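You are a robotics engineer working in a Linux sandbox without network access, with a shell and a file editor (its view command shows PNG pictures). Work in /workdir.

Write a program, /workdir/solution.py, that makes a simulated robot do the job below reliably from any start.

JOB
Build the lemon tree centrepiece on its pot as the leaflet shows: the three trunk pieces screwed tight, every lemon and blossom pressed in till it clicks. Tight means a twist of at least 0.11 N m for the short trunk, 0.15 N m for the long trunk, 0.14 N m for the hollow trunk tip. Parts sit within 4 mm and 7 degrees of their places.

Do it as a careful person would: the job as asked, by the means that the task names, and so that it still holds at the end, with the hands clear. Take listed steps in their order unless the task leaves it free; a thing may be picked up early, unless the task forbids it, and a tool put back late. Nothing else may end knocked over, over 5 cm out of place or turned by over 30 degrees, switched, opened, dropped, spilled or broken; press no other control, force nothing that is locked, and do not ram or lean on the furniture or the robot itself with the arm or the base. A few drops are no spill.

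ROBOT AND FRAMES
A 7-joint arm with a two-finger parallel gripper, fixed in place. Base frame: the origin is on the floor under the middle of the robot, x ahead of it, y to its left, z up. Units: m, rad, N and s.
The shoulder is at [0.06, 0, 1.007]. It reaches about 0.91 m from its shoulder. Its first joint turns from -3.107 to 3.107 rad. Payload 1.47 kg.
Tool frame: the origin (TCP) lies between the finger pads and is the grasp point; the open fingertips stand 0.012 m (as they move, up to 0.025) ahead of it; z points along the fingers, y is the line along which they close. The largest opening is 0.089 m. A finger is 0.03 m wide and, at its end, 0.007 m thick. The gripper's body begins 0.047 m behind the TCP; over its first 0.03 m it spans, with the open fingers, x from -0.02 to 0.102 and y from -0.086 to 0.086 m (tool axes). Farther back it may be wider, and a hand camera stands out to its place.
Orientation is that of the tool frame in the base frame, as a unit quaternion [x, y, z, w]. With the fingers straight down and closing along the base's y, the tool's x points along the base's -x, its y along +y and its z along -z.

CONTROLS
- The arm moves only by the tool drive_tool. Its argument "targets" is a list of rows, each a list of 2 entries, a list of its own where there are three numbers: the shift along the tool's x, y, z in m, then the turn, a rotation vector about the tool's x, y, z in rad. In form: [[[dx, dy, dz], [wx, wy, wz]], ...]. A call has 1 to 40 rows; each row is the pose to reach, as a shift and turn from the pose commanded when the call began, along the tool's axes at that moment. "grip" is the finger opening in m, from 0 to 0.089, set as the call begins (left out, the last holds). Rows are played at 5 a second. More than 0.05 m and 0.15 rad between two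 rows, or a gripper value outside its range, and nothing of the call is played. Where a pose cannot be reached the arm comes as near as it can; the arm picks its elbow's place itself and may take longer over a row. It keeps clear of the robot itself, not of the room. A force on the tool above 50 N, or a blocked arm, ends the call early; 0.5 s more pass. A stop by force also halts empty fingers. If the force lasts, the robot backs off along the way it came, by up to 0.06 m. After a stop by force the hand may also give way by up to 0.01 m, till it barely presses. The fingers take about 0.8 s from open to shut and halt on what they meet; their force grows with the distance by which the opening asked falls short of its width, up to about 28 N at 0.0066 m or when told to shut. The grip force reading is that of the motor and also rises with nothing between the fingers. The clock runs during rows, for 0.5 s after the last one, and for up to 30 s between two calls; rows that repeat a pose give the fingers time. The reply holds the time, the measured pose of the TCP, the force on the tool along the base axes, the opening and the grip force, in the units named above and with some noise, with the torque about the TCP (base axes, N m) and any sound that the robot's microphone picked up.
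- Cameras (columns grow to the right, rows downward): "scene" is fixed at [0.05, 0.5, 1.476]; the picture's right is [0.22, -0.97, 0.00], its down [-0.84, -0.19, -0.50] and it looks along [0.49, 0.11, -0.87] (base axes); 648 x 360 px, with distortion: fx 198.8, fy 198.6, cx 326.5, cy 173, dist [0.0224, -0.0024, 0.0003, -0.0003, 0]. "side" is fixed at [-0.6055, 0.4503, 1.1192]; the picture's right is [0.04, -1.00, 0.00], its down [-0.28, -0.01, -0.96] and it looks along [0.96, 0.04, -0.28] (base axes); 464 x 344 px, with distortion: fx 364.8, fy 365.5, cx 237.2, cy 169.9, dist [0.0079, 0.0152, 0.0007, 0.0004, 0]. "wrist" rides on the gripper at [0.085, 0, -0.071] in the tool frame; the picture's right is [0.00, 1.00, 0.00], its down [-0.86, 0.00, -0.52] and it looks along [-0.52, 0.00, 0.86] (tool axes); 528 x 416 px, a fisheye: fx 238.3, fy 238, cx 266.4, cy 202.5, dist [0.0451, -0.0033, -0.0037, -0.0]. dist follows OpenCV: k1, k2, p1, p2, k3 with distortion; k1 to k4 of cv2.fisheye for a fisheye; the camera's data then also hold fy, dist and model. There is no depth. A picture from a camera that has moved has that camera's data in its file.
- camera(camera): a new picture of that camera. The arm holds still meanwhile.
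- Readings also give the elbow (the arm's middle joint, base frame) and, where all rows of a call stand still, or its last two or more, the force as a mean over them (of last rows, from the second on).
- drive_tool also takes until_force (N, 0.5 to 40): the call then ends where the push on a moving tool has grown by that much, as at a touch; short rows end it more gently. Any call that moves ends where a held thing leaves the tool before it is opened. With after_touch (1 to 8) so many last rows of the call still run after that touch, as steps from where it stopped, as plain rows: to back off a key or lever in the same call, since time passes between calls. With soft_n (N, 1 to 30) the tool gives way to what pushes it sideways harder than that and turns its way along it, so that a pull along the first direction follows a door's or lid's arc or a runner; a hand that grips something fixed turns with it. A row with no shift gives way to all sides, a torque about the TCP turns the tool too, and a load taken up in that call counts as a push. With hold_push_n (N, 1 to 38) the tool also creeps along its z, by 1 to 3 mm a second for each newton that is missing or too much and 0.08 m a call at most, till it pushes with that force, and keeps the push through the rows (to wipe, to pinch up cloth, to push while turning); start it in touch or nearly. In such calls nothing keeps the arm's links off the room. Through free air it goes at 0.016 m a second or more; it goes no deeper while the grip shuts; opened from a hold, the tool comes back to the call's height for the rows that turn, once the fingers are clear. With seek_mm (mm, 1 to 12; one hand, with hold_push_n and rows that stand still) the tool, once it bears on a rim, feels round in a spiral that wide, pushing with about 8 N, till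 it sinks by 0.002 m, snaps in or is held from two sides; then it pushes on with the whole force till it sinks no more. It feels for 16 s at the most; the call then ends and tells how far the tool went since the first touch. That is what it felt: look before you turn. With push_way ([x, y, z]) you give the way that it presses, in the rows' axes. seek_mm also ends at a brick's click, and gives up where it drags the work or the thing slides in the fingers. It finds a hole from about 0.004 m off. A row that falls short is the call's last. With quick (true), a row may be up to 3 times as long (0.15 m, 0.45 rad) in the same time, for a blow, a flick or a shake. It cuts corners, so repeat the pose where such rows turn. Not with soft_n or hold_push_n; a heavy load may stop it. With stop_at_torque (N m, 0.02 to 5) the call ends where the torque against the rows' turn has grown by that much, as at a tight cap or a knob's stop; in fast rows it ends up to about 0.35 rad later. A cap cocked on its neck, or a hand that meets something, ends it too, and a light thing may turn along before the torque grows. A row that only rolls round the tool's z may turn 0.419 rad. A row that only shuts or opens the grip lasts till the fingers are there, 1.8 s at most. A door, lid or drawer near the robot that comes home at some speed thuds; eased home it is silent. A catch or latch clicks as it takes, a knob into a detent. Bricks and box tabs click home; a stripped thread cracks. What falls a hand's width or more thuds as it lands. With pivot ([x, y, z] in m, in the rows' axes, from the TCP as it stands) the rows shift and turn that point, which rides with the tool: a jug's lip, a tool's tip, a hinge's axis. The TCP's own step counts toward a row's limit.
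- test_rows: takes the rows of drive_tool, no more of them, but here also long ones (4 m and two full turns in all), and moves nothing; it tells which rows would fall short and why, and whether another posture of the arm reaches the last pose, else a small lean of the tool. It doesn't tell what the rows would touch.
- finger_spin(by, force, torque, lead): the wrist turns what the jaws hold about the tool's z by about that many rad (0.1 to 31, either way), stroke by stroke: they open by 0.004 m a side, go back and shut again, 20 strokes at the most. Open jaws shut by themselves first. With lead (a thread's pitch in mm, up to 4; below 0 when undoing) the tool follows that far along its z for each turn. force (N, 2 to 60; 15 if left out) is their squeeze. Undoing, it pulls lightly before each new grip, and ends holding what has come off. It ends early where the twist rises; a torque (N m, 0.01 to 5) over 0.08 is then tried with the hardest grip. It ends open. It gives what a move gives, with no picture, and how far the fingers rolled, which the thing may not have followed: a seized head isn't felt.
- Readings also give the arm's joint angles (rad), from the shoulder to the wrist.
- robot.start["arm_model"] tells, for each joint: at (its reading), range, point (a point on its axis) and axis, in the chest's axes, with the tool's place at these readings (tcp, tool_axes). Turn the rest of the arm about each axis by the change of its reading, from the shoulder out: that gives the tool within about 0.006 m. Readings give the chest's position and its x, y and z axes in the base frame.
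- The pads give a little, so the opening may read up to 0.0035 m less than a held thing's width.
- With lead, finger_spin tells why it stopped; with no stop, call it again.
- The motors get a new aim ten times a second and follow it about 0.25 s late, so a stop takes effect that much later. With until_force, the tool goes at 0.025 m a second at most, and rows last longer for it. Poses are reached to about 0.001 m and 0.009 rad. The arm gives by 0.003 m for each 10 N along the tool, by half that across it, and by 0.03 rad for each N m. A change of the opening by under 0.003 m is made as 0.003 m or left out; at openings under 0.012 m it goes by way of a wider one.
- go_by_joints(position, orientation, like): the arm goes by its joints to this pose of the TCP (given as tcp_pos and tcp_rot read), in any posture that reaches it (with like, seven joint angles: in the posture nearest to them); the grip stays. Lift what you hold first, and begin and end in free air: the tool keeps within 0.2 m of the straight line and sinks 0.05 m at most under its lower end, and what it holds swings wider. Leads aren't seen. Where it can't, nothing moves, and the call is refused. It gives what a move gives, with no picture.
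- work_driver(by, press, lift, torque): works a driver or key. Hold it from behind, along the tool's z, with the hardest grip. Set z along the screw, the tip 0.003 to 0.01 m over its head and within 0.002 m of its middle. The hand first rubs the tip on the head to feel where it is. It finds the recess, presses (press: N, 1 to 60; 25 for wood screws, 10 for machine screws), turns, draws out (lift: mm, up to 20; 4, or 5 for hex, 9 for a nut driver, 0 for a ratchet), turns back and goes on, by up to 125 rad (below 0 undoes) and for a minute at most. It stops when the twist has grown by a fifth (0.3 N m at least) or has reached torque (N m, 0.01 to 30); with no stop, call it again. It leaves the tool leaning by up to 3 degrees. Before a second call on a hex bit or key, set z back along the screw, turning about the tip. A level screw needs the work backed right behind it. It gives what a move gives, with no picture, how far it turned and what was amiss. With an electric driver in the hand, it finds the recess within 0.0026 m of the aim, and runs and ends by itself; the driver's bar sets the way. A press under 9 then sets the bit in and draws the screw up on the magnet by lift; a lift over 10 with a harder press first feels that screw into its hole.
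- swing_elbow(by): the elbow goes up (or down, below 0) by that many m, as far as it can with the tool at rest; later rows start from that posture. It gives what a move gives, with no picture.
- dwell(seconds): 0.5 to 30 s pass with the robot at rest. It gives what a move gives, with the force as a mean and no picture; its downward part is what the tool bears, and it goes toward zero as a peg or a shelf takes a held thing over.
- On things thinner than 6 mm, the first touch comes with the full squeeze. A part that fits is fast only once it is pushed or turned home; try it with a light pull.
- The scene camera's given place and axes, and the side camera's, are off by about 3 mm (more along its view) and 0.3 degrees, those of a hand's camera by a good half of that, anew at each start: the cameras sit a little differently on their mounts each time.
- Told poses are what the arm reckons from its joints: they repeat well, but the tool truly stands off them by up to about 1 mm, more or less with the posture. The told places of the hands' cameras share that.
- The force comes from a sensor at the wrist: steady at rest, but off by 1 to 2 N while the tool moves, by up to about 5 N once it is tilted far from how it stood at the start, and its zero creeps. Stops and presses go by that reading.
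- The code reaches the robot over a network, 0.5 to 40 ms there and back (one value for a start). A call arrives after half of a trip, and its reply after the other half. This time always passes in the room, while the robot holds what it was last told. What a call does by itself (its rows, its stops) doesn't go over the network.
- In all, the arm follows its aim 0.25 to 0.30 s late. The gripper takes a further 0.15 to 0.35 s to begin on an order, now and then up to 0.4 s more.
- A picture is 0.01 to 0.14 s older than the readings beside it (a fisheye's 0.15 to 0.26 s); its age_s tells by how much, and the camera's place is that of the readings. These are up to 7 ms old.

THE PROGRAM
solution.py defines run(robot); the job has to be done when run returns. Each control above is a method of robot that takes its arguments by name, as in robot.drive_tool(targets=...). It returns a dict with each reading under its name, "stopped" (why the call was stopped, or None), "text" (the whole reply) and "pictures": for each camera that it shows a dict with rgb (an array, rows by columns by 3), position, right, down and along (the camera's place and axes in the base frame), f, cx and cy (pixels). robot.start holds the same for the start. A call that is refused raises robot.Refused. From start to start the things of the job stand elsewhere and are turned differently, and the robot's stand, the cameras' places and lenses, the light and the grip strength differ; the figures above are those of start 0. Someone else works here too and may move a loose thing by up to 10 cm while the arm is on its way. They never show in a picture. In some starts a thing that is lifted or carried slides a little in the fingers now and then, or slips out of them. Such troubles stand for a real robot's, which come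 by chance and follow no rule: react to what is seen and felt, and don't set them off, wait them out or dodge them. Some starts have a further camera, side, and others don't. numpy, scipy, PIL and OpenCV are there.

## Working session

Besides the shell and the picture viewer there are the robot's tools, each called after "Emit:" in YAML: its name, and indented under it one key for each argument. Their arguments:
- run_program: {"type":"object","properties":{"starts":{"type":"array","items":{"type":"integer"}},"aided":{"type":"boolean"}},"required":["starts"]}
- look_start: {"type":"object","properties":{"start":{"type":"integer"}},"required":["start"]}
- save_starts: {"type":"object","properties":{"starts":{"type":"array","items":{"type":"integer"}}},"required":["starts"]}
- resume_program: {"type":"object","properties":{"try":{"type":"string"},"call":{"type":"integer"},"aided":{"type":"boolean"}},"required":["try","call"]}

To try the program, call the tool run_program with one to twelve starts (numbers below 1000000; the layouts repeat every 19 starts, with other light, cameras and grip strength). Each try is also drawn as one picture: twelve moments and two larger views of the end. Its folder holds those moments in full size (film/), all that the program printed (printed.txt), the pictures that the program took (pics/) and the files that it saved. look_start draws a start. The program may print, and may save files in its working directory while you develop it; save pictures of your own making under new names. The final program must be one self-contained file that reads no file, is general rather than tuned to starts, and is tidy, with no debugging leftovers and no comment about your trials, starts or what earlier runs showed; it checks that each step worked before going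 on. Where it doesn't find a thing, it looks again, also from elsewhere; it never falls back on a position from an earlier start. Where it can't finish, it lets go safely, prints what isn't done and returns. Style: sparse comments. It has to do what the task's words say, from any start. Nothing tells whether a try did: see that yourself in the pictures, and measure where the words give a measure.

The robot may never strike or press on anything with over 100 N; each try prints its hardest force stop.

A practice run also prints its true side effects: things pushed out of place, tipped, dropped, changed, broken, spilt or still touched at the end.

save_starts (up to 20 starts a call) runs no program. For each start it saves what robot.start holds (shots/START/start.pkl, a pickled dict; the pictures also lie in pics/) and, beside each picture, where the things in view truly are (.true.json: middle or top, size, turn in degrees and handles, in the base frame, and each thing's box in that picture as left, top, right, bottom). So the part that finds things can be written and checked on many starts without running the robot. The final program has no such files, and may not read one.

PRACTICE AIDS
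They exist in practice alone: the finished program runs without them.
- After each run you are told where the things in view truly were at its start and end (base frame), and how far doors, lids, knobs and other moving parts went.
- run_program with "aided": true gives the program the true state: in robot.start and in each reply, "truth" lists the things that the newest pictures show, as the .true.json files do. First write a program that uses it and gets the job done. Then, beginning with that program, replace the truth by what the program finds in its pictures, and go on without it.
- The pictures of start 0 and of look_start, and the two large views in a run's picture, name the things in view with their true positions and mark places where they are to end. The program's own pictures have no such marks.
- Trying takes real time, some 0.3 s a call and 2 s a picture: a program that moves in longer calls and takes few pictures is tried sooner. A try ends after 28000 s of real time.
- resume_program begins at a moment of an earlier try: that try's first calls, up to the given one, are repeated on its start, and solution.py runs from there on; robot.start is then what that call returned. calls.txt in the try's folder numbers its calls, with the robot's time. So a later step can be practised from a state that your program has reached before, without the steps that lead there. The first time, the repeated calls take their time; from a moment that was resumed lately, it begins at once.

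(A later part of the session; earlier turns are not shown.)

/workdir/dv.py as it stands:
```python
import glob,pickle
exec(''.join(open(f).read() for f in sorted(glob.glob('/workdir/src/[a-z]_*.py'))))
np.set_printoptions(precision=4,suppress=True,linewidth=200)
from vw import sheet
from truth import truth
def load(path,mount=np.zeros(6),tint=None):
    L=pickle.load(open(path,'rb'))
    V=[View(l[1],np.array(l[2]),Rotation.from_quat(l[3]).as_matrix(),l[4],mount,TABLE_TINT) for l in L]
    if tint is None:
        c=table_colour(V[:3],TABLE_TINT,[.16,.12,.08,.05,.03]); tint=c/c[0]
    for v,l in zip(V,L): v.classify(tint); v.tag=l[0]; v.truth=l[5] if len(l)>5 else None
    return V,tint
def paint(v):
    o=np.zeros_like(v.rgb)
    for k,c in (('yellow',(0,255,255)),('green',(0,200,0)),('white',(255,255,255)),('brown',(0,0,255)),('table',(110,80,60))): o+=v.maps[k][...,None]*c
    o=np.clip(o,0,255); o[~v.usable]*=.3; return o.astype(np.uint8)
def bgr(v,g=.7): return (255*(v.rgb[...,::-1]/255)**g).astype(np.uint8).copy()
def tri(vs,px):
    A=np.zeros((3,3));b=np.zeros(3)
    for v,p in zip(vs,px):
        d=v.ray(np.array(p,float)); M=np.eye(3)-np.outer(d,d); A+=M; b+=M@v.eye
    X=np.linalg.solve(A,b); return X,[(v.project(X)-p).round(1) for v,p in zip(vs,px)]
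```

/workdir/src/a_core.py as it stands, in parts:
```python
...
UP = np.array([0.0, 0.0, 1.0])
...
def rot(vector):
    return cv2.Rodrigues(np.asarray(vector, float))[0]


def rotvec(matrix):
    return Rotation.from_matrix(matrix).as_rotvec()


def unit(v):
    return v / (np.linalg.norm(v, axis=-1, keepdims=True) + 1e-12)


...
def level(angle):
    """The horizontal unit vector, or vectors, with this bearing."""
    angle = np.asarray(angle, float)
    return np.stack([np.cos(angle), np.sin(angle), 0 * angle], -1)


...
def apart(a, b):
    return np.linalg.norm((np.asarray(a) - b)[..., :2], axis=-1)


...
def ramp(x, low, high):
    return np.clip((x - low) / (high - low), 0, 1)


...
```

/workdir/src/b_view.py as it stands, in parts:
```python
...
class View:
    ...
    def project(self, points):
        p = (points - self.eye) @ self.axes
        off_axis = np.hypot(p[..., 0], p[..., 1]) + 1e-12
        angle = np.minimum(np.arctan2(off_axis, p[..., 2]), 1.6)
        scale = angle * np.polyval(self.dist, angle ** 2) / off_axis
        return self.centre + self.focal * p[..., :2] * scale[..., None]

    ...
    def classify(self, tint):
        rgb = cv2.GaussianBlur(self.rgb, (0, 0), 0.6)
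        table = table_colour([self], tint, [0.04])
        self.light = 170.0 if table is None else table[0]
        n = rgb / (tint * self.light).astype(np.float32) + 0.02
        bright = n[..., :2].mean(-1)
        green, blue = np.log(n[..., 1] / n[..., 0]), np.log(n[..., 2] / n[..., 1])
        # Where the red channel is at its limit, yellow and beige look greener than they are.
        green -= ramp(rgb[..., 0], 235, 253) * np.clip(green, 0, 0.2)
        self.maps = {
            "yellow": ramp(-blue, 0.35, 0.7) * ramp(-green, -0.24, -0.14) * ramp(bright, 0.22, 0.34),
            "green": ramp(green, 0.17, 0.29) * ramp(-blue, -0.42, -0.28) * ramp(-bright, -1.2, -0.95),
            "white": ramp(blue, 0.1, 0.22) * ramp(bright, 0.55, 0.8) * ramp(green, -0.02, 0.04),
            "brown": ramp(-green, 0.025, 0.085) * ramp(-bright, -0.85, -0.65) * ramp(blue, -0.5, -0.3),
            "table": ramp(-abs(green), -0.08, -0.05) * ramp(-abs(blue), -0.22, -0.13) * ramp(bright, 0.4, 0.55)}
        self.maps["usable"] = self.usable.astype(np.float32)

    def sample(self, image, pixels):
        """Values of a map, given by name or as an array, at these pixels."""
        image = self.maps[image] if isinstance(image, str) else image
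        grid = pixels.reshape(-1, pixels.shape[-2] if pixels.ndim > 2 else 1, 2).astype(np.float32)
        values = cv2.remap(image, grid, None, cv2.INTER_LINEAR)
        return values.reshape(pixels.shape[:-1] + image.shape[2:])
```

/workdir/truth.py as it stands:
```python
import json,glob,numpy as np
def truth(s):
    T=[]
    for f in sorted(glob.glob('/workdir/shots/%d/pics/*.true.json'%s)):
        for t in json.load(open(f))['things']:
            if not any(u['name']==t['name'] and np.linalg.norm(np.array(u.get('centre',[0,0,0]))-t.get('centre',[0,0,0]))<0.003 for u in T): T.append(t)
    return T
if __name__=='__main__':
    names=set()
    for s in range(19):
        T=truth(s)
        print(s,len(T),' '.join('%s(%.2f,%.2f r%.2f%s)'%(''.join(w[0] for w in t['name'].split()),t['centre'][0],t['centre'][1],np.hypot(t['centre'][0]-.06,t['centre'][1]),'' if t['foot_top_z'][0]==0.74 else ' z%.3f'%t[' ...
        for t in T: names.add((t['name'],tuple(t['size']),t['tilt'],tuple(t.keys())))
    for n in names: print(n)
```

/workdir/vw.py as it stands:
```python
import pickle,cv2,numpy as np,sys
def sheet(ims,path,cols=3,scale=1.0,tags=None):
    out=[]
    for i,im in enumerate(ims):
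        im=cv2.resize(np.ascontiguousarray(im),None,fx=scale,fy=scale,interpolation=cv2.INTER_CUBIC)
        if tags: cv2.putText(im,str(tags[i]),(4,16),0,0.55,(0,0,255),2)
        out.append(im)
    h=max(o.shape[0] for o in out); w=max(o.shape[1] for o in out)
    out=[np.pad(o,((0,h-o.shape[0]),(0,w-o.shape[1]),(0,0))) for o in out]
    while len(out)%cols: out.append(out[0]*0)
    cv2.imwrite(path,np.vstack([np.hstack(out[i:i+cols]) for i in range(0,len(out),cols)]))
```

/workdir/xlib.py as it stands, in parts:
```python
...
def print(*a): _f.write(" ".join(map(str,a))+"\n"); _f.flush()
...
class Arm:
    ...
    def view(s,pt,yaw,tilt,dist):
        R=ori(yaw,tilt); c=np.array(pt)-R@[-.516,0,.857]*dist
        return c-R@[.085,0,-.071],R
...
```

View /workdir/v/a.png

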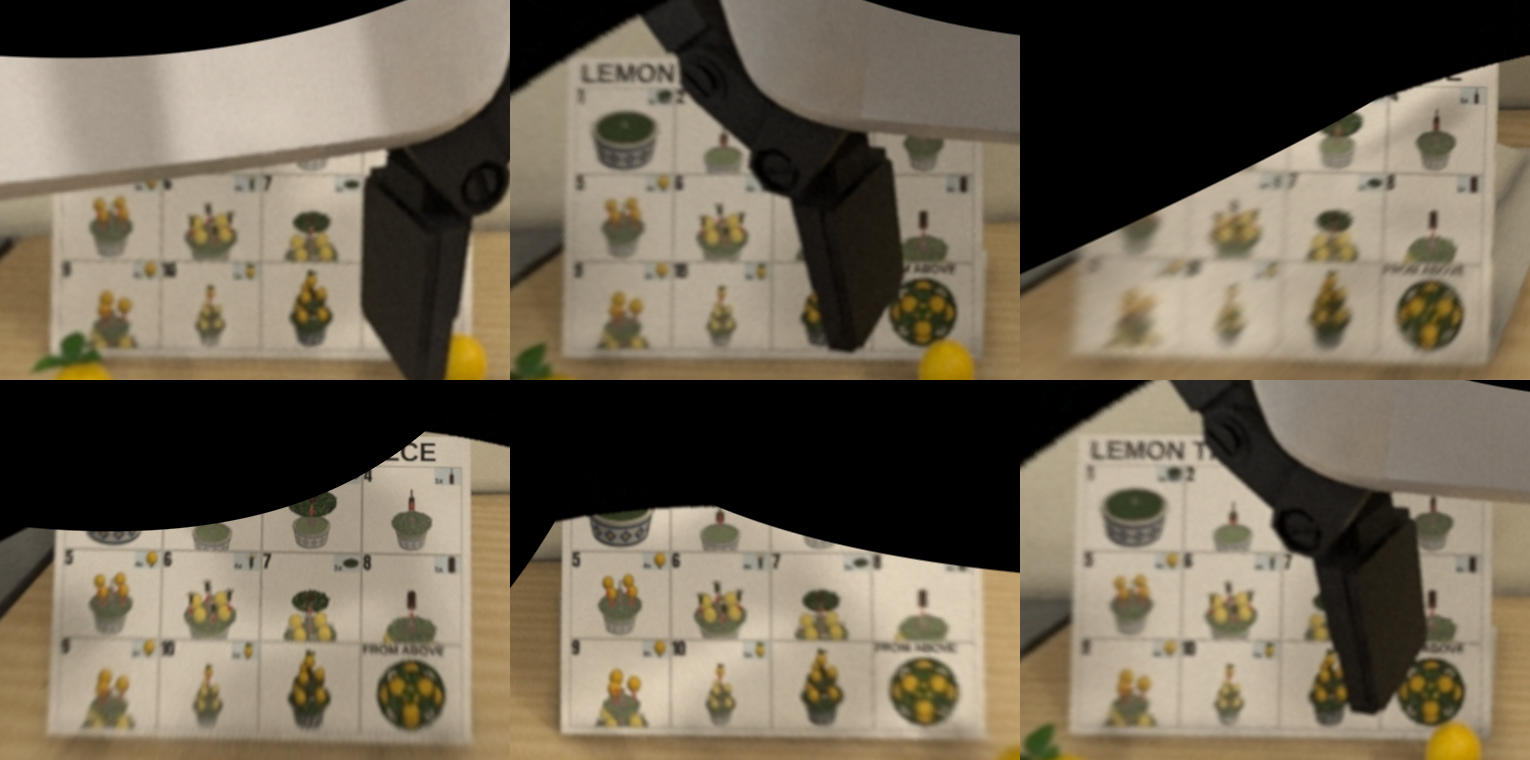

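```bash
cd /workdir && cat > src/c_chart.py <<'E'


# ---------------------------------------------------------------- finding things

class Chart:
    """What several views agree on, in level slices over a patch of the table."""

    def __init__(self, views, centre, half_size, step=0.004):
        self.views, self.step, self.slices = views, step, {}
        ticks = np.arange(-half_size, half_size + step / 2, step)
        self.grid = np.stack(np.meshgrid(centre[0] + ticks, centre[1] + ticks, [0.0]), -1)[:, :, 0]

    def layer(self, colour, z):
        """The share of the views that see this colour toward each point at height z."""
        if z not in self.slices:
            points = self.grid + z * UP
            pixels = [v.project(points).astype(np.float32) for v in self.views]
            weights = [v.sample("usable", p) * np.float32(0.3 / np.linalg.norm(points - v.eye, axis=-1)) ** 2
                       for v, p in zip(self.views, pixels)]
            total = sum(weights) + 0.1
            self.slices[z] = pixels, [w / total for w in weights]
        return sum(w * v.sample(colour, p) for v, p, w in zip(self.views, *self.slices[z]))
E
python3 - <<'E'
from dv import *
import time
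ims=[];tags=[]
for s in (20,21):
    V,t=load('runs/009_start%d/log.pkl'%s)
    t0=time.time(); C=Chart(V[:12],(.5,.15 if s==21 else .3),.6)
    for z in (.742,.755,.768,.786,.797,.809):
        o=0
        for k,c in (('yellow',(0,255,255)),('green',(0,200,0)),('white',(255,255,255)),('brown',(0,0,255)),('table',(110,80,60))): o=o+C.layer(k,z)[...,None]*c
        ims.append(np.clip(o,0,255).astype(np.uint8).transpose(1,0,2)[::-1,::-1]); tags.append('%d %.3f'%(s,z))
    print(time.time()-t0)
sheet(ims[:6],'v/a.png',3,1.75,tags)
E
```

```text
0.7250463962554932
0.6571178436279297
```

View /workdir/v/a.png

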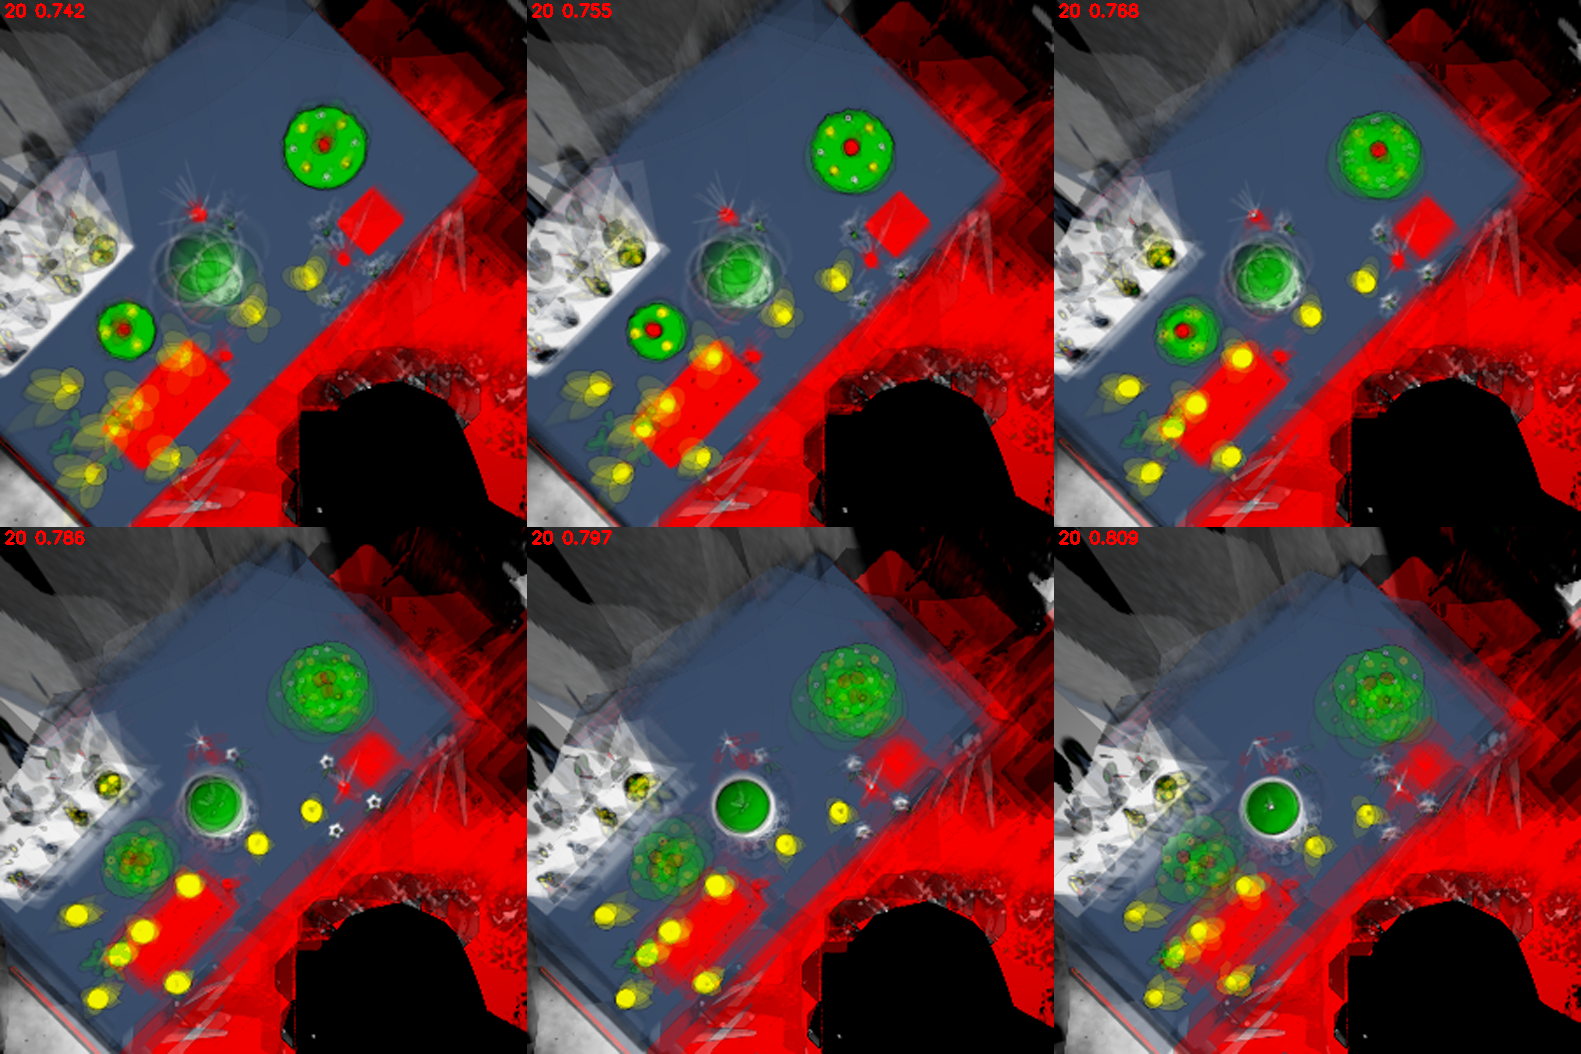

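```bash
cd /workdir && python3 - <<'E'
from dv import *
cal=np.load('cal0.npy'); t0=np.array([1,.86,.61])
V,t=load('runs/006_start0/log.pkl',cal,t0); W,t=load('runs/003_start0/log.pkl',cal,t0); X,t=load('runs/008_start0/log.pkl',cal,t0)
def crop(v,c,h=80): 
    im=bgr(v); x,y=c; return im[y-h:y+h,x-h:x+h]
ims=[crop(V[i],(266,c)) for i,c in ((3,200),(4,200),(7,170),(10,215),(11,215),(16,170),(19,215),(20,200),(32,150),(33,200),(35,215))]+[crop(X[10],(266,200))]+[crop(W[i],(266,202)) for i in (16,17,18,8)]
sheet(ims,'v/a.png',4,2.5)
E
```

```text
(no output)
```

View /workdir/v/a.png

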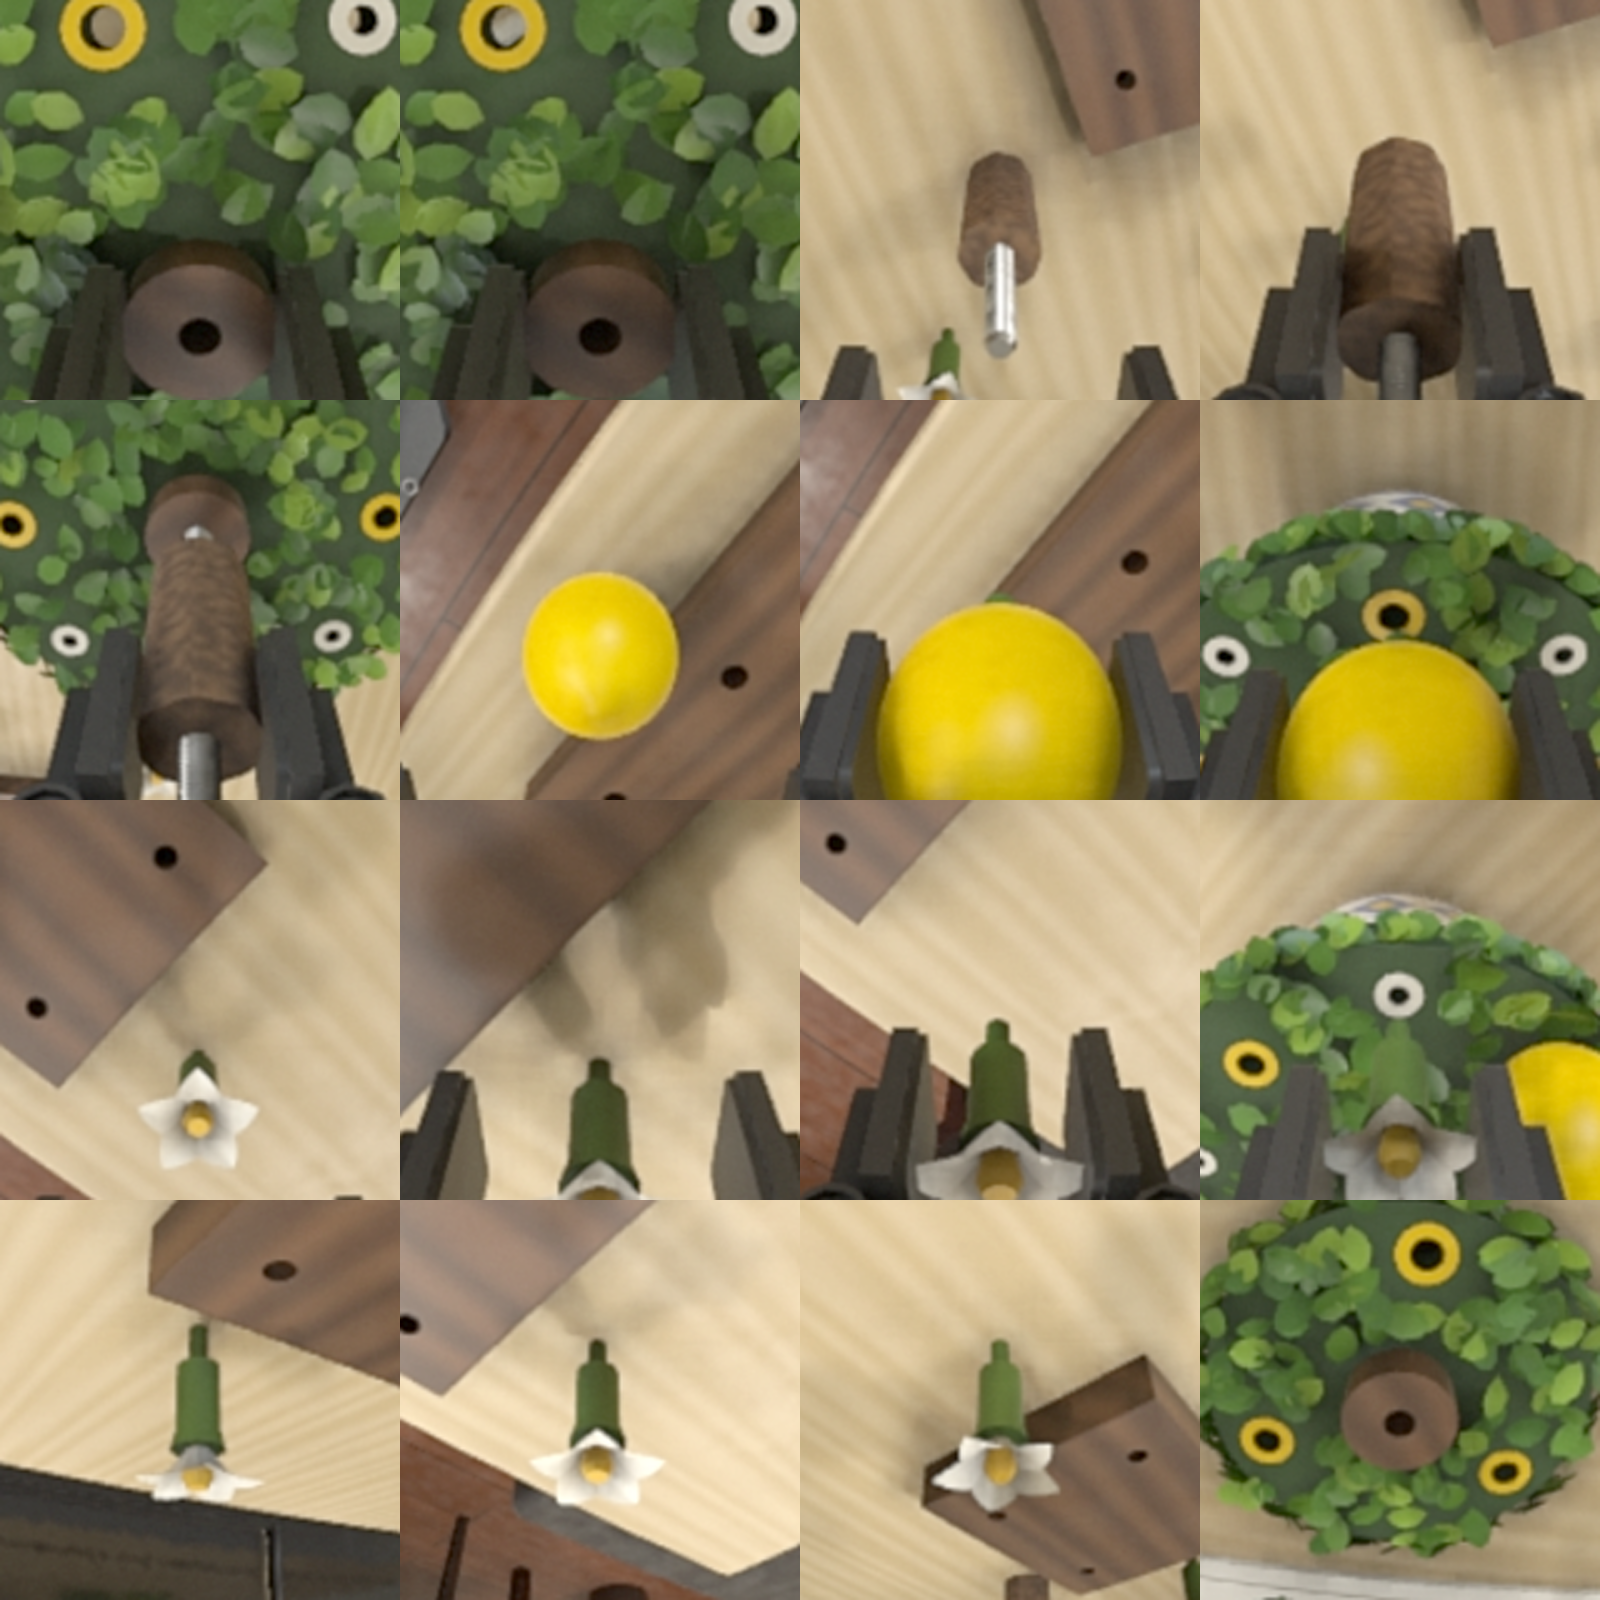

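```bash
cd /workdir && mv src/c_chart.py src/d_chart.py && cat > src/c_kit.py <<'E'


# ---------------------------------------------------------------- the kit

TABLE = 0.74
STEM = 0.012
DECK = 0.016


@dataclass(eq=False)
class Shape:
    """A convex solid of revolution, or a flat disc, of one colour."""
    colour: str
    profile: list
    offset: tuple = (0.0, 0.0, 0.0)

    def __post_init__(self):
        ring = level(np.linspace(0, 2 * np.pi, 48, endpoint=False))
        self.points = np.concatenate([r * ring + h * UP for r, h in self.profile]) + self.offset


@dataclass(eq=False)
class Kind:
    name: str
    shapes: list
    solids: list
    width: float = 0.0
    grip_heights: tuple = ()


@dataclass(eq=False)
class Part:
    kind: Kind
    base: np.ndarray
    turn: np.ndarray = field(default_factory=lambda: np.eye(3))
    match: float = 0.0

    @property
    def axis(self):
        return self.turn[:, 2]

    def at(self, height):
        return self.base + height * self.axis

    def carried(self, p, R):
        """This part, given in a frame, as it stands when that frame has the pose p, R."""
        return Part(self.kind, p + R @ self.base, R @ self.turn, self.match)

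    def seen_from(self, p, R):
        return self.carried(-R.T @ p, R.T)


def rod(colour, radius, low, high):
    return Shape(colour, [(radius, low), (radius, high)])


def sockets(radius, count, first=0.0):
    return [radius * level(first + 2 * np.pi * i / count) + DECK * UP for i in range(count)]


def trunk(name, radius, length, stud, grip_heights):
    shapes, solids = [rod("brown", radius, 0, length)], [(radius, 0, length)]
    if stud:
        solids.append((0.004, length, length + stud))
    return Kind(name, shapes, solids, 2 * radius, grip_heights)


def wreath(name, radius, yellow, white):
    shapes = [Shape("yellow", [(0.0093, 0)], s) for s in yellow] + [Shape("white", [(0.0072, 0)], s) for s in white]
    shapes.append(rod("brown", 0.0155, DECK, 0.03))
    return Kind(name, shapes, [(radius, 0, DECK), (0.0155, DECK, 0.03)], 0.031, (0.019,))


def lemon(name, leaves):
    slope = np.linspace(-1.4, 1.4, 21)
    body = Shape("yellow", list(zip(0.0233 * np.cos(slope) ** 0.94, 0.044 + 0.029 * np.sin(slope))))
    solids = [(r, h - 0.001, h + 0.001) for r, h in body.profile] + [(0.005, 0, 0.02)] + leaves
    return Kind(name, [body, rod("green", 0.00425, 0, STEM)], solids, 0.0466, (0.024,))


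LOWER_SOCKETS, BLOSSOM_SOCKETS, UPPER_SOCKETS = sockets(0.063, 4), sockets(0.07, 4, np.pi / 4), sockets(0.0445, 3)
POT = Kind("pot", [Shape("green", [(0.0616, 0.0687)])], [(0.071, 0, 0.071), (0.004, 0.07, 0.086)])
SHORT_TRUNK = trunk("short trunk", 0.014, 0.032, 0.046, (0.013,))
LONG_TRUNK = trunk("long trunk", 0.0125, 0.06, 0.046, (0.032,))
TRUNK_TIP = trunk("trunk tip", 0.011, 0.046, 0, (0.02,))
LARGE_WREATH = wreath("large wreath", 0.088, LOWER_SOCKETS, BLOSSOM_SOCKETS)
SMALL_WREATH = wreath("small wreath", 0.06, UPPER_SOCKETS, [])
LEMON = lemon("lemon", [])
LEAFY_LEMON = lemon("leafy lemon", [(0.024, 0.07, 0.095)])
BLOSSOM = Kind("blossom", [rod("green", 0.0028, 0, STEM), rod("green", 0.00625, STEM, 0.036),
                           rod("orange", 0.0035, 0.046, 0.052)],
               [(0.007, 0, 0.04), (0.017, 0.04, 0.052)], 0.03, (0.033,))


def outline(view, shape, base, turn):
    """Points on a shape's outline in a view, in the part's frame, with their outward normals in the picture."""
    pixels = view.project(base + shape.points @ turn.T)
    hull = cv2.convexHull(pixels.astype(np.float32), returnPoints=False)[:, 0]
    hull = np.r_[hull, hull[0]]
    edges = np.diff(pixels[hull], axis=0)
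    arc = np.r_[0, np.cumsum(np.linalg.norm(edges, axis=1))]
    marks = np.linspace(0, arc[-1], int(np.clip(arc[-1] / 2.5, 8, 120)), endpoint=False)
    points = np.stack([np.interp(marks, arc, c) for c in shape.points[hull].T], -1)
    return points, unit(edges[np.searchsorted(arc, marks, "right") - 1] @ [[0, -1], [1, 0]])


def find_edges(view, colour, pixels, normals, reach):
    """How far along each normal the colour ends, and how clearly."""
    steps = np.arange(-reach - 2, reach + 2.1, 0.5)
    line = pixels[:, None] + steps[:, None] * normals[:, None]
    inside, rgb = view.sample(colour, line), view.sample(view.rgb, line)
    ends = inside[:, :-8] * (1 - inside[:, 8:]) * view.sample("usable", line[:, 4:-4])
    contrast = np.linalg.norm(rgb[:, 6:-2] - rgb[:, 2:-6], axis=-1)
    rows = np.arange(len(pixels))
    best = np.clip((ends * contrast).argmax(1), 1, ends.shape[1] - 2)
    left, middle, right = (contrast[rows, best + i] for i in (-1, 0, 1))
    shift = np.clip(0.5 * (right - left) / np.maximum(2 * middle - left - right, 1e-3), -1, 1)
    return steps[4 + best] + 0.5 * shift, ends[rows, best] * ramp(middle, 4, 15)


def trace(part, view, reach):
    """The part's outline in a view: its points, their normals, the edges found there and their weights."""
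    found = []
    for shape in part.kind.shapes:
        points, normals = outline(view, shape, part.base, part.turn)
        pixels = view.project(part.base + points @ part.turn.T)
        gaps, weights = find_edges(view, shape.colour, pixels, normals, reach)
        shown = view.sample("usable", pixels) > 0.5
        found.append([a[shown] for a in (points, normals, pixels + gaps[:, None] * normals, weights)])
    return [np.concatenate(a) for a in zip(*found)]


def fit(guess, views, spread, frame=np.eye(3), reaches=(7, 4, 2.5, 2)):
    """The pose near a guess that suits the outlines best. spread: the doubt in shift and turn, in frame's axes."""
    spread = np.r_[spread, 0.3] + 1e-9

    def posed(x):
        x = x * spread
        return Part(guess.kind, guess.base + frame @ x[:3], rot(frame @ x[3:6]) @ guess.turn)

    def misses(x):
        part = posed(x)
        return np.concatenate([((v.project(part.base + points @ part.turn.T) - edges) * normals).sum(1)
                               for v, (points, normals, edges, _) in zip(views, traces)]) + x[6] * spread[6]

    x = np.zeros(7)
    for reach in reaches:
        traces = [trace(posed(x), v, reach) for v in views]
        clear = np.concatenate([t[3] for t in traces])
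        miss = misses(x)
        J = np.stack([(misses(x + step) - miss) / 0.01 for step in 0.01 * np.eye(7)], 1)
        for scale in reach * np.array([0.6, 0.4, 0.25, 0.25]):
            weights = clear / (1 + (miss / scale) ** 2) ** 2
            step = -np.linalg.solve((J.T * weights) @ J + np.eye(7), J.T @ (weights * miss) + x)
            x, miss = x + step, miss + J @ step
    part = posed(x)
    part.match = (clear * (np.abs(miss) < 1)).sum() / (len(clear) + 5)
    return part
E
python3 - <<'E'
s=open('/workdir/src/b_view.py').read()
s=s.replace('''            "table": ramp(''','''            "orange": ramp(-blue, 0.15, 0.35) * ramp(-green, -0.1, -0.03) * ramp(bright, 0.2, 0.3),
            "table": ramp(''')
open('/workdir/src/b_view.py','w').write(s)
E
cat >> dv.py <<'E'
def draw(v,parts,h=70,sc=3,c=None):
    if c is None: c=v.project(parts[0].at(parts[0].kind.solids[0][2]/2 if 'lemon' not in parts[0].kind.name else .04))
    x,y=np.clip(c,h,[528-h,416-h]).astype(int); im=cv2.resize(bgr(v)[y-h:y+h,x-h:x+h],None,fx=sc,fy=sc,interpolation=cv2.INTER_CUBIC)
    for p in parts:
        P,N,E,W=trace(p,v,2)
        for q,e,w in zip(v.project(p.base+P@p.turn.T),E,W):
            f=lambda q:tuple((((q-[x-h,y-h]+.5)*sc-.5)*16).round().astype(int).tolist())
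            cv2.circle(im,f(q),14,(255,0,0) if w>.4 else (0,0,255),-1,cv2.LINE_AA,4)
    return im
E
python3 - <<'E'
from dv import *
import time
cal=np.load('cal0.npy'); t0=np.array([1,.86,.61])
W,t=load('runs/003_start0/log.pkl',cal,t0)
T=truth(0)
for t in T: print(t['name'],t['centre'],t['yaw'],t['foot_top_z'],end=' | ')
print()
def near(name,v):
    c=[t for t in T if t['name']==name]; return min(c,key=lambda t:np.linalg.norm(v.project(np.array(t['centre']))-v.centre))
ims=[]
for K,name,idx in ((SMALL_WREATH,'small leaf wreath',(8,9,10)),(LARGE_WREATH,'large leaf wreath',(11,12,13)),(BLOSSOM,'blossom pick',(16,17,18)),(SHORT_TRUNK,'short trunk',(19,20)),(LEMON,'lemon pick',(21,22))):
    t=near(name,W[idx[0]]); g=Part(K,np.r_[t['centre'][:2],t['foot_top_z'][0]],rot([0,0,np.radians(t['yaw'])]))
    t0=time.time(); p=fit(g,[W[i] for i in idx],[.005,.005,.002,.001,.001,.3 if 'wr' in name else 0]); 
    print(name,(p.base-g.base)*1e3,rotvec(p.turn@g.turn.T),p.match,time.time()-t0)
    for i in idx:
        q=fit(g,[W[i]],[.005,.005,0,0,0,.3 if 'wr' in name else 0]); print('   ',(q.base-g.base)*1e3,q.match); ims.append(draw(W[i],[p],100 if 'large' in name else 66,2 if 'large' in name else 3))
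sheet(ims[:12],'v/a.png',4)
E
```

```text
large leaf wreath [0.725, 0.355, 0.755] -44.0 [0.74, 0.77] | small leaf wreath [0.334, 0.649, 0.755] -46.0 [0.74, 0.77] | short trunk [0.449, 0.184, 0.779] -113.0 [0.74, 0.818] | long trunk [0.576, 0.196, 0.793] -13.0 [0.74, 0.846] | hollow trunk tip [0.461, 0.321, 0.763] -104.0 [0.74, 0.786] | lemon pick [-0.058, 0.662, 0.777] 11.0 [0.74, 0.814] | lemon pick [0.283, 0.406, 0.777] 11.0 [0.74, 0.814] | lemon pick [0.38, 0.249, 0.777] -167.0 [0.74, 0.814] | lemon pick [0.105, 0.457, 0.777] -120.0 [0.74, 0.814] | lemon pick [0.138, 0.607, 0.783] -45.0 [0.746, 0.82] | lemon pick [0.227, 0.596, 0.777] 83.0 [0.74, 0.814] | lemon pick [0.243, 0.503, 0.783] -45.0 [0.746, 0.82] | blossom pick [0.567, 0.27, 0.765] -9.0 [0.74, 0.791] | blossom pick [0.61, 0.018, 0.765] -128.0 [0.74, 0.791] | blossom pick [0.613, 0.53, 0.765] -9.0 [0.74, 0.791] | blossom pick [0.5, 0.144, 0.765] -17.0 [0.74, 0.791] | 
small leaf wreath [ 0.4079  1.0188 -0.2948] [0.    0.    0.206] 0.3657261 0.017925500869750977
    [0.415  0.8684 0.    ] 0.33293888
    [-0.0452  0.4517  0.    ] 0.3469054
    [0.308  0.9772 0.    ] 0.3661248
large leaf wreath [-0.2812  0.0922  0.9944] [-0.0001  0.0003 -0.0043] 0.7715887 0.030645132064819336
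    [ 0.3229  0.0783 -0.    ] 0.88202655
    [1.3372 1.6575 0.    ] 0.74043596
    [-0.5201  0.0592 -0.    ] 0.73380744
blossom pick [-0.4788  0.1625  0.5073] [-0. -0. -0.] 0.4280215 0.013291597366333008
    [ 1.3126 -0.1731  0.    ] 0.64359856
    [-0.4749  2.3778 -0.    ] 0.2753316
    [-0.1616 -1.432  -0.    ] 0.50132483
short trunk [-0.5548  0.7392  0.2253] [ 0.  0. -0.] 0.8536711 0.0053751468658447266
    [-0.0433  0.8288 -0.    ] 0.82035464
    [-0.5065  0.583  -0.    ] 0.8093353
lemon pick [0.5348 0.3887 0.7618] [ 0. -0.  0.] 0.781904 0.009031057357788086
    [0.736 1.004 0.   ] 0.72057676
    [1.7144 0.2437 0.    ] 0.79773384
```

View /workdir/v/a.png

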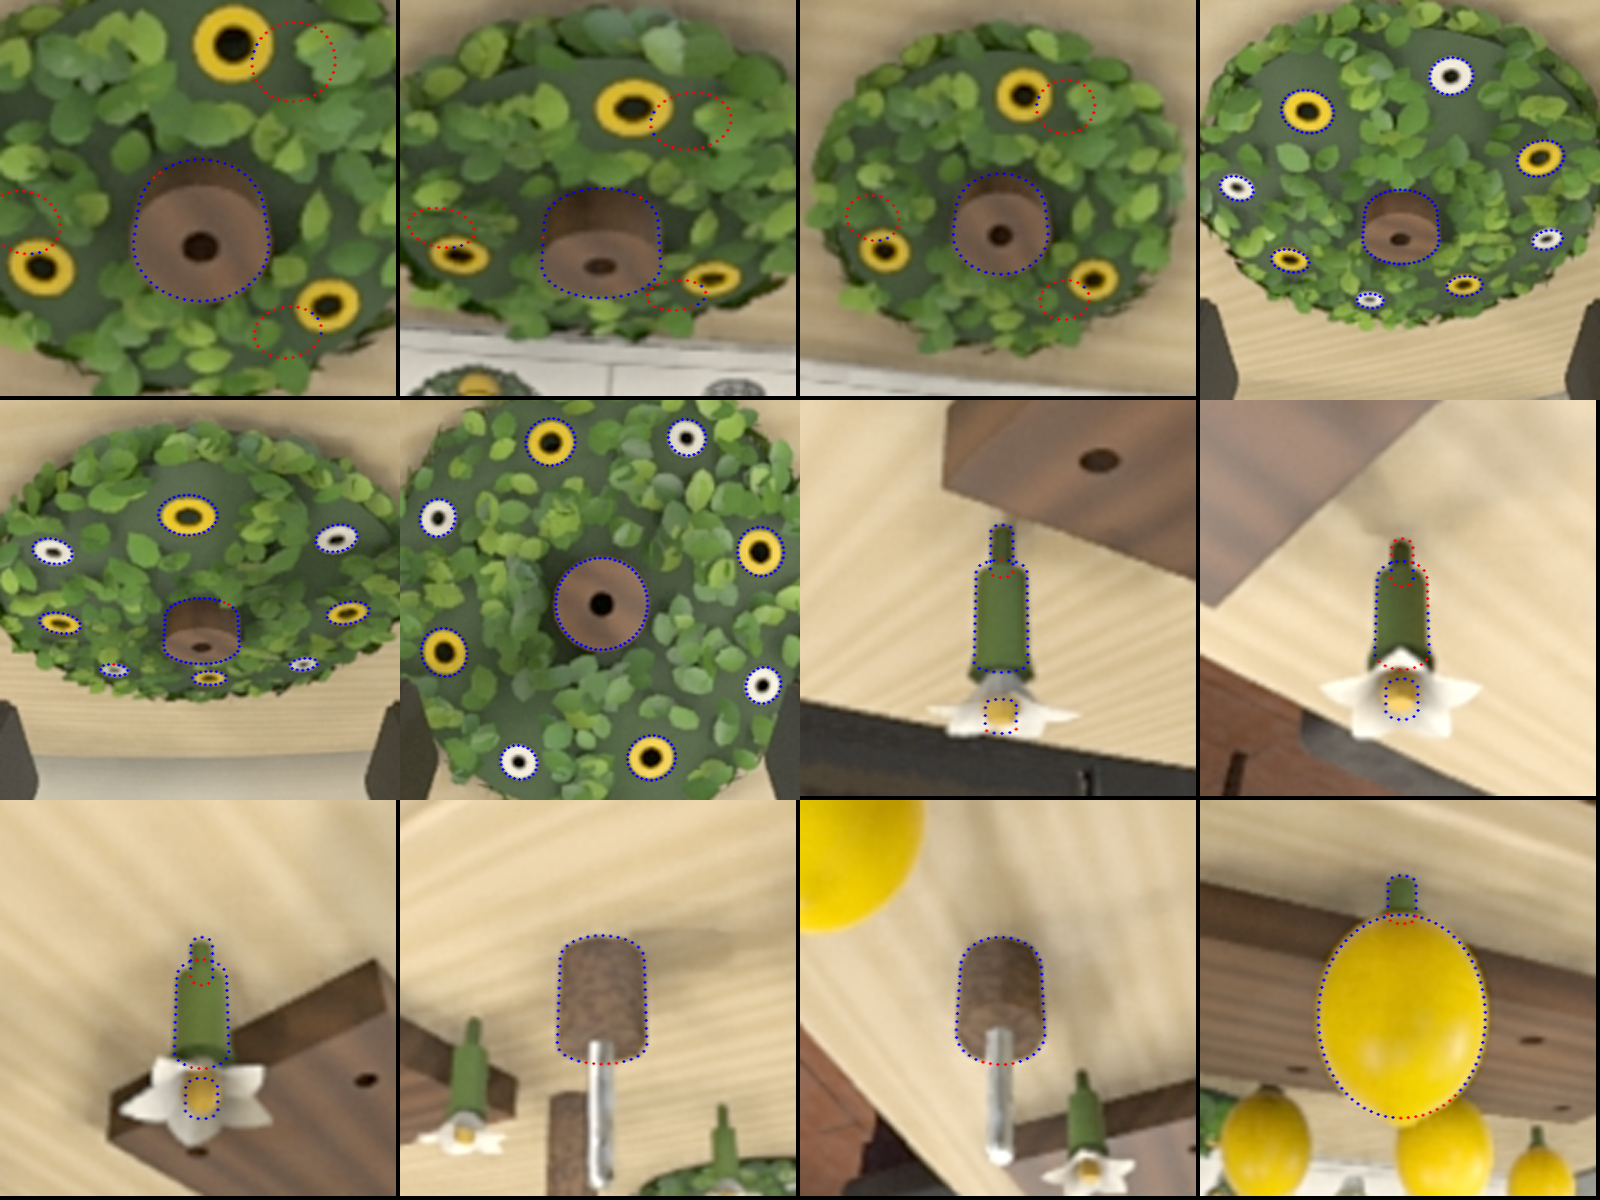

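```bash
cd /workdir && cat >> src/d_chart.py <<'E'

    def share(self, colour, height, region, turn=0.0):
        """The mean of a slice over a region round each point; region(along, across) or an outer radius or two radii."""
        ticks = self.step * np.arange(-int(0.25 / self.step), int(0.25 / self.step) + 1)
        x, y = np.meshgrid(ticks, ticks)
        if callable(region):
            kernel = region(x * np.cos(turn) + y * np.sin(turn), y * np.cos(turn) - x * np.sin(turn))
        else:
            inner, outer = region if isinstance(region, tuple) else (0, region)
            kernel = (np.hypot(x, y) >= inner) & (np.hypot(x, y) <= outer)
        used = np.maximum(abs(x), abs(y)) <= np.maximum(abs(x), abs(y))[kernel].max()
        kernel = kernel[np.ix_(used.any(1), used.any(0))]
        return np.clip(cv2.filter2D(self.layer(colour, TABLE + height), -1, kernel / kernel.sum()), 0, 1)

    def peaks(self, score, least, gap, count=12):
        score = score.copy()
        for _ in range(count):
            index = np.unravel_index(score.argmax(), score.shape)
            if score[index] < least:
                return
            yield self.grid[index] + TABLE * UP, score[index]
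            score[apart(self.grid, self.grid[index]) < gap] = 0

    def standing(self, kind):
        """How much each point looks like the foot of an upright part of this kind."""
        share = self.share
        if kind is POT:
            return np.sqrt(share("green", 0.069, 0.055) * share("white", 0.069, (0.063, 0.07)))
        if kind in (LARGE_WREATH, SMALL_WREATH):
            r = kind.solids[0][0]
            return (share("green", 0.012, (r - 0.014, r - 0.004)) * share("brown", 0.024, 0.012)
                    * (1 - share("green", 0.012, (r + 0.012, r + 0.024))))
        if kind in (LEMON, LEAFY_LEMON):
            return share("yellow", 0.044, 0.02) * np.sqrt(1 - share("yellow", 0.044, (0.028, 0.04)))
        if kind is BLOSSOM:
            return np.cbrt(share("white", 0.049, (0.005, 0.012)) * share("green", 0.022, 0.004)
                           * share("orange", 0.049, 0.002)) * (1 - share("white", 0.049, (0.021, 0.03))) * (
                               1 - share("green", 0.016, (0.018, 0.03)))
        r, _, length = kind.solids[0]
        body = np.sqrt(share("brown", 0.008, r - 0.002) * share("brown", length - 0.006, r - 0.002))
        return body * (1 - share("brown", length - 0.006, (r + 0.005, r + 0.014))) * (
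            1 - share("green", 0.016, (0.022, 0.034)))
E
python3 - <<'E'
s=open('/workdir/src/d_chart.py').read()
s=s.replace('''        if z not in self.slices:
''','''        if (colour, z) in self.layers:
            return self.layers[colour, z]
        if z not in self.slices:
''').replace("self.views, self.step, self.slices = views, step, {}","self.views, self.step, self.slices, self.layers = views, step, {}, {}")
s=s.replace('''        return sum(w * v.sample(colour, p) for v, p, w in zip(self.views, *self.slices[z]))''','''        self.layers[colour, z] = sum(w * v.sample(colour, p) for v, p, w in zip(self.views, *self.slices[z]))
        return self.layers[colour, z]''')
open('/workdir/src/d_chart.py','w').write(s)
E
cat > t2.py <<'E'
from dv import *
import time
NAME={LEMON:'lemon pick',BLOSSOM:'blossom pick',SHORT_TRUNK:'short trunk',LONG_TRUNK:'long trunk',TRUNK_TIP:'hollow trunk tip',LARGE_WREATH:'large leaf wreath',SMALL_WREATH:'small leaf wreath'}
for s in (20,21,22,23,32,33,36):
    V,t=load('runs/009_start%d/log.pkl'%s); V=V[:12]; T=truth(s%19)
    pot,_=next(Chart(V[:3],(.4,0),.7,.005).peaks(Chart(V[:3],(.4,0),.7,.005).standing(POT),.3,.1))
    t0=time.time(); C=Chart(V,pot,.62,.003); print('==',s,pot,_)
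    for K in NAME:
        o=[]
        for b,sc in C.peaks(C.standing(K),.15,.04,10 if K is LEMON else 6 if K is BLOSSOM else 4 if 'trunk' in K.name else 2):
            p=fit(Part(K,b),V,[.004,.004,.003 if K is LEMON else 0,0,0,0],reaches=(4,2.5,2))
            t=min(T,key=lambda t:apart(t['centre'],p.base)); d=apart(t['centre'],p.base)
            o.append('%s%.2f/%.2f'%(('*%.0f '%(d*1e3) if t['name']==NAME[K] else t['name'][:2]+' ') if d<.012 else '? ',sc,p.match))
        print('  ',K.name[:7],', '.join(o))
    print(time.time()-t0)
E
python3 t2.py
```

```text
== 20 [0.455 0.4   0.74 ] 0.6208897
   lemon *1 0.93/0.57, *2 0.92/0.58, *1 0.89/0.52, *3 0.87/0.51, *3 0.86/0.50, *4 0.85/0.54, *1 0.84/0.44, ? 0.69/0.43, ? 0.58/0.16, ? 0.33/0.04
   blossom *3 0.45/0.18, *2 0.38/0.17, *3 0.38/0.15, *1 0.31/0.15, ? 0.17/0.06
   short t lo 0.73/0.60, ho 0.68/0.41, ? 0.62/0.04, *1 0.56/0.44
   long tr ? 0.63/0.06, *1 0.55/0.59, ho 0.50/0.42, ? 0.45/0.01
   trunk t lo 0.65/0.58, ? 0.63/0.08, *2 0.61/0.57, ? 0.45/0.08
   large w *1 0.68/0.09
   small w *2 0.71/0.18, la 0.17/0.19
3.338066339492798
== 21 [0.51 0.01 0.74] 0.77438205
   lemon *1 0.96/0.63, *1 0.96/0.66, *1 0.96/0.64, *1 0.95/0.67, *1 0.95/0.65, *0 0.88/0.64, *1 0.86/0.53, ? 0.78/0.59, ? 0.58/0.09, ? 0.27/0.04
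   blossom *1 0.44/0.22, *1 0.41/0.20, *1 0.41/0.22, *3 0.40/0.15, ? 0.17/0.07
   short t lo 0.73/0.67, ho 0.70/0.70, *0 0.69/0.79, ? 0.53/0.19
   long tr *1 0.63/0.76, ho 0.51/0.61, ? 0.46/0.06, ? 0.45/0.09
   trunk t *0 0.81/0.88, lo 0.69/0.69, sh 0.53/0.43, ? 0.46/0.02
   large w *1 0.80/0.11
   small w *0 0.76/0.32, la 0.17/0.20
2.7374649047851562
== 22 [0.355 0.44  0.74 ] 0.7747742
   lemon *0 0.94/0.61, *1 0.93/0.69, *1 0.90/0.67, *1 0.88/0.62, *1 0.88/0.56, *1 0.87/0.56, *3 0.86/0.62, ? 0.77/0.60, ? 0.45/0.15, ? 0.27/0.04
   blossom *3 0.46/0.23, *1 0.46/0.21, *1 0.45/0.24, *0 0.40/0.20, ? 0.18/0.12, ? 0.18/0.21
   short t lo 0.72/0.58, ? 0.60/0.07, *1 0.60/0.51, ho 0.55/0.35
   long tr *1 0.63/0.58, ? 0.63/0.00, ? 0.51/0.12, ? 0.49/0.03
   trunk t lo 0.68/0.55, ? 0.64/0.06, *1 0.56/0.52, ? 0.51/0.22
   large w *2 0.78/0.11
   small w *2 0.68/0.20, la 0.16/0.20
2.7298197746276855
== 23 [0.61 0.11 0.74] 0.6753235
   lemon *1 0.89/0.56, *3 0.86/0.53, *1 0.86/0.43, *2 0.85/0.51, *2 0.85/0.49, *1 0.84/0.55, *1 0.82/0.52, ? 0.82/0.47, ? 0.54/0.12, ? 0.39/0.04
   blossom *2 0.53/0.31, *2 0.50/0.24, *1 0.48/0.24, *1 0.47/0.23, ? 0.18/0.07, ? 0.15/0.08
   short t ho 0.76/0.44, lo 0.71/0.64, *1 0.70/0.66, ? 0.56/0.07
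   long tr *2 0.65/0.69, ho 0.64/0.47, ? 0.49/0.09, ? 0.48/0.17
   trunk t *1 0.77/0.73, lo 0.70/0.66, ? 0.54/0.11, sh 0.51/0.36
   large w *3 0.83/0.13
   small w *3 0.73/0.30, la 0.16/0.12
2.6614129543304443
== 32 [0.51 0.21 0.74] 0.8461564
   lemon *3 0.94/0.47, *3 0.94/0.52, *2 0.89/0.43, *3 0.85/0.47, *4 0.81/0.52, *6 0.81/0.48, *6 0.81/0.56, ? 0.80/0.58, ? 0.45/0.12, ? 0.36/0.04
   blossom *3 0.59/0.25, *4 0.57/0.32, *4 0.55/0.37, *4 0.53/0.32, ? 0.18/0.11, ? 0.17/0.16
   short t lo 0.77/0.48, ho 0.69/0.41, *3 0.67/0.53, ? 0.56/0.12
   long tr *4 0.70/0.60, ho 0.61/0.37, ? 0.53/0.08, ? 0.50/0.17
   trunk t *4 0.77/0.43, lo 0.71/0.58, sh 0.57/0.31, ? 0.54/0.16
   large w *1 0.83/0.44
   small w *4 0.73/0.19, ? 0.16/0.13
2.66032338142395
== 33 [0.51  0.205 0.74 ] 0.8098546
   lemon *1 0.95/0.63, *2 0.93/0.57, *2 0.86/0.55, *3 0.84/0.43, *2 0.83/0.48, *1 0.83/0.50, *2 0.82/0.50, ? 0.77/0.42, ? 0.44/0.11, ? 0.32/0.02
   blossom *3 0.52/0.28, *0 0.50/0.23, *1 0.45/0.19, *1 0.43/0.22, ? 0.16/0.16, ? 0.16/0.06
   short t lo 0.77/0.57, ho 0.74/0.53, *2 0.66/0.57, ? 0.54/0.16
   long tr ho 0.69/0.51, *2 0.67/0.71, ? 0.52/0.11, ? 0.49/0.12
   trunk t *2 0.81/0.74, lo 0.69/0.63, ? 0.56/0.05, ? 0.53/0.14
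   large w *3 0.78/0.08
   small w *3 0.73/0.28, la 0.16/0.15
2.620771646499634
== 36 [ 0.37  -0.355  0.74 ] 0.7842316
   lemon *3 0.95/0.62, *4 0.95/0.66, *3 0.91/0.63, *4 0.90/0.63, *5 0.89/0.58, *3 0.83/0.45, *2 0.83/0.36, ? 0.75/0.38, ? 0.48/0.12, ? 0.25/0.04
   blossom *4 0.61/0.37, *6 0.47/0.28, *2 0.47/0.24, *2 0.44/0.22, ? 0.20/0.10, ? 0.17/0.10
   short t ho 0.75/0.42, lo 0.73/0.55, *1 0.61/0.42, ? 0.57/0.13
   long tr ho 0.67/0.52, *3 0.66/0.72, ? 0.51/0.18, ? 0.49/0.05
   trunk t *3 0.79/0.79, lo 0.70/0.61, ? 0.53/0.17, ? 0.51/0.12
   large w *3 0.80/0.10
   small w *3 0.76/0.54, la 0.15/0.17
2.6189208030700684
```

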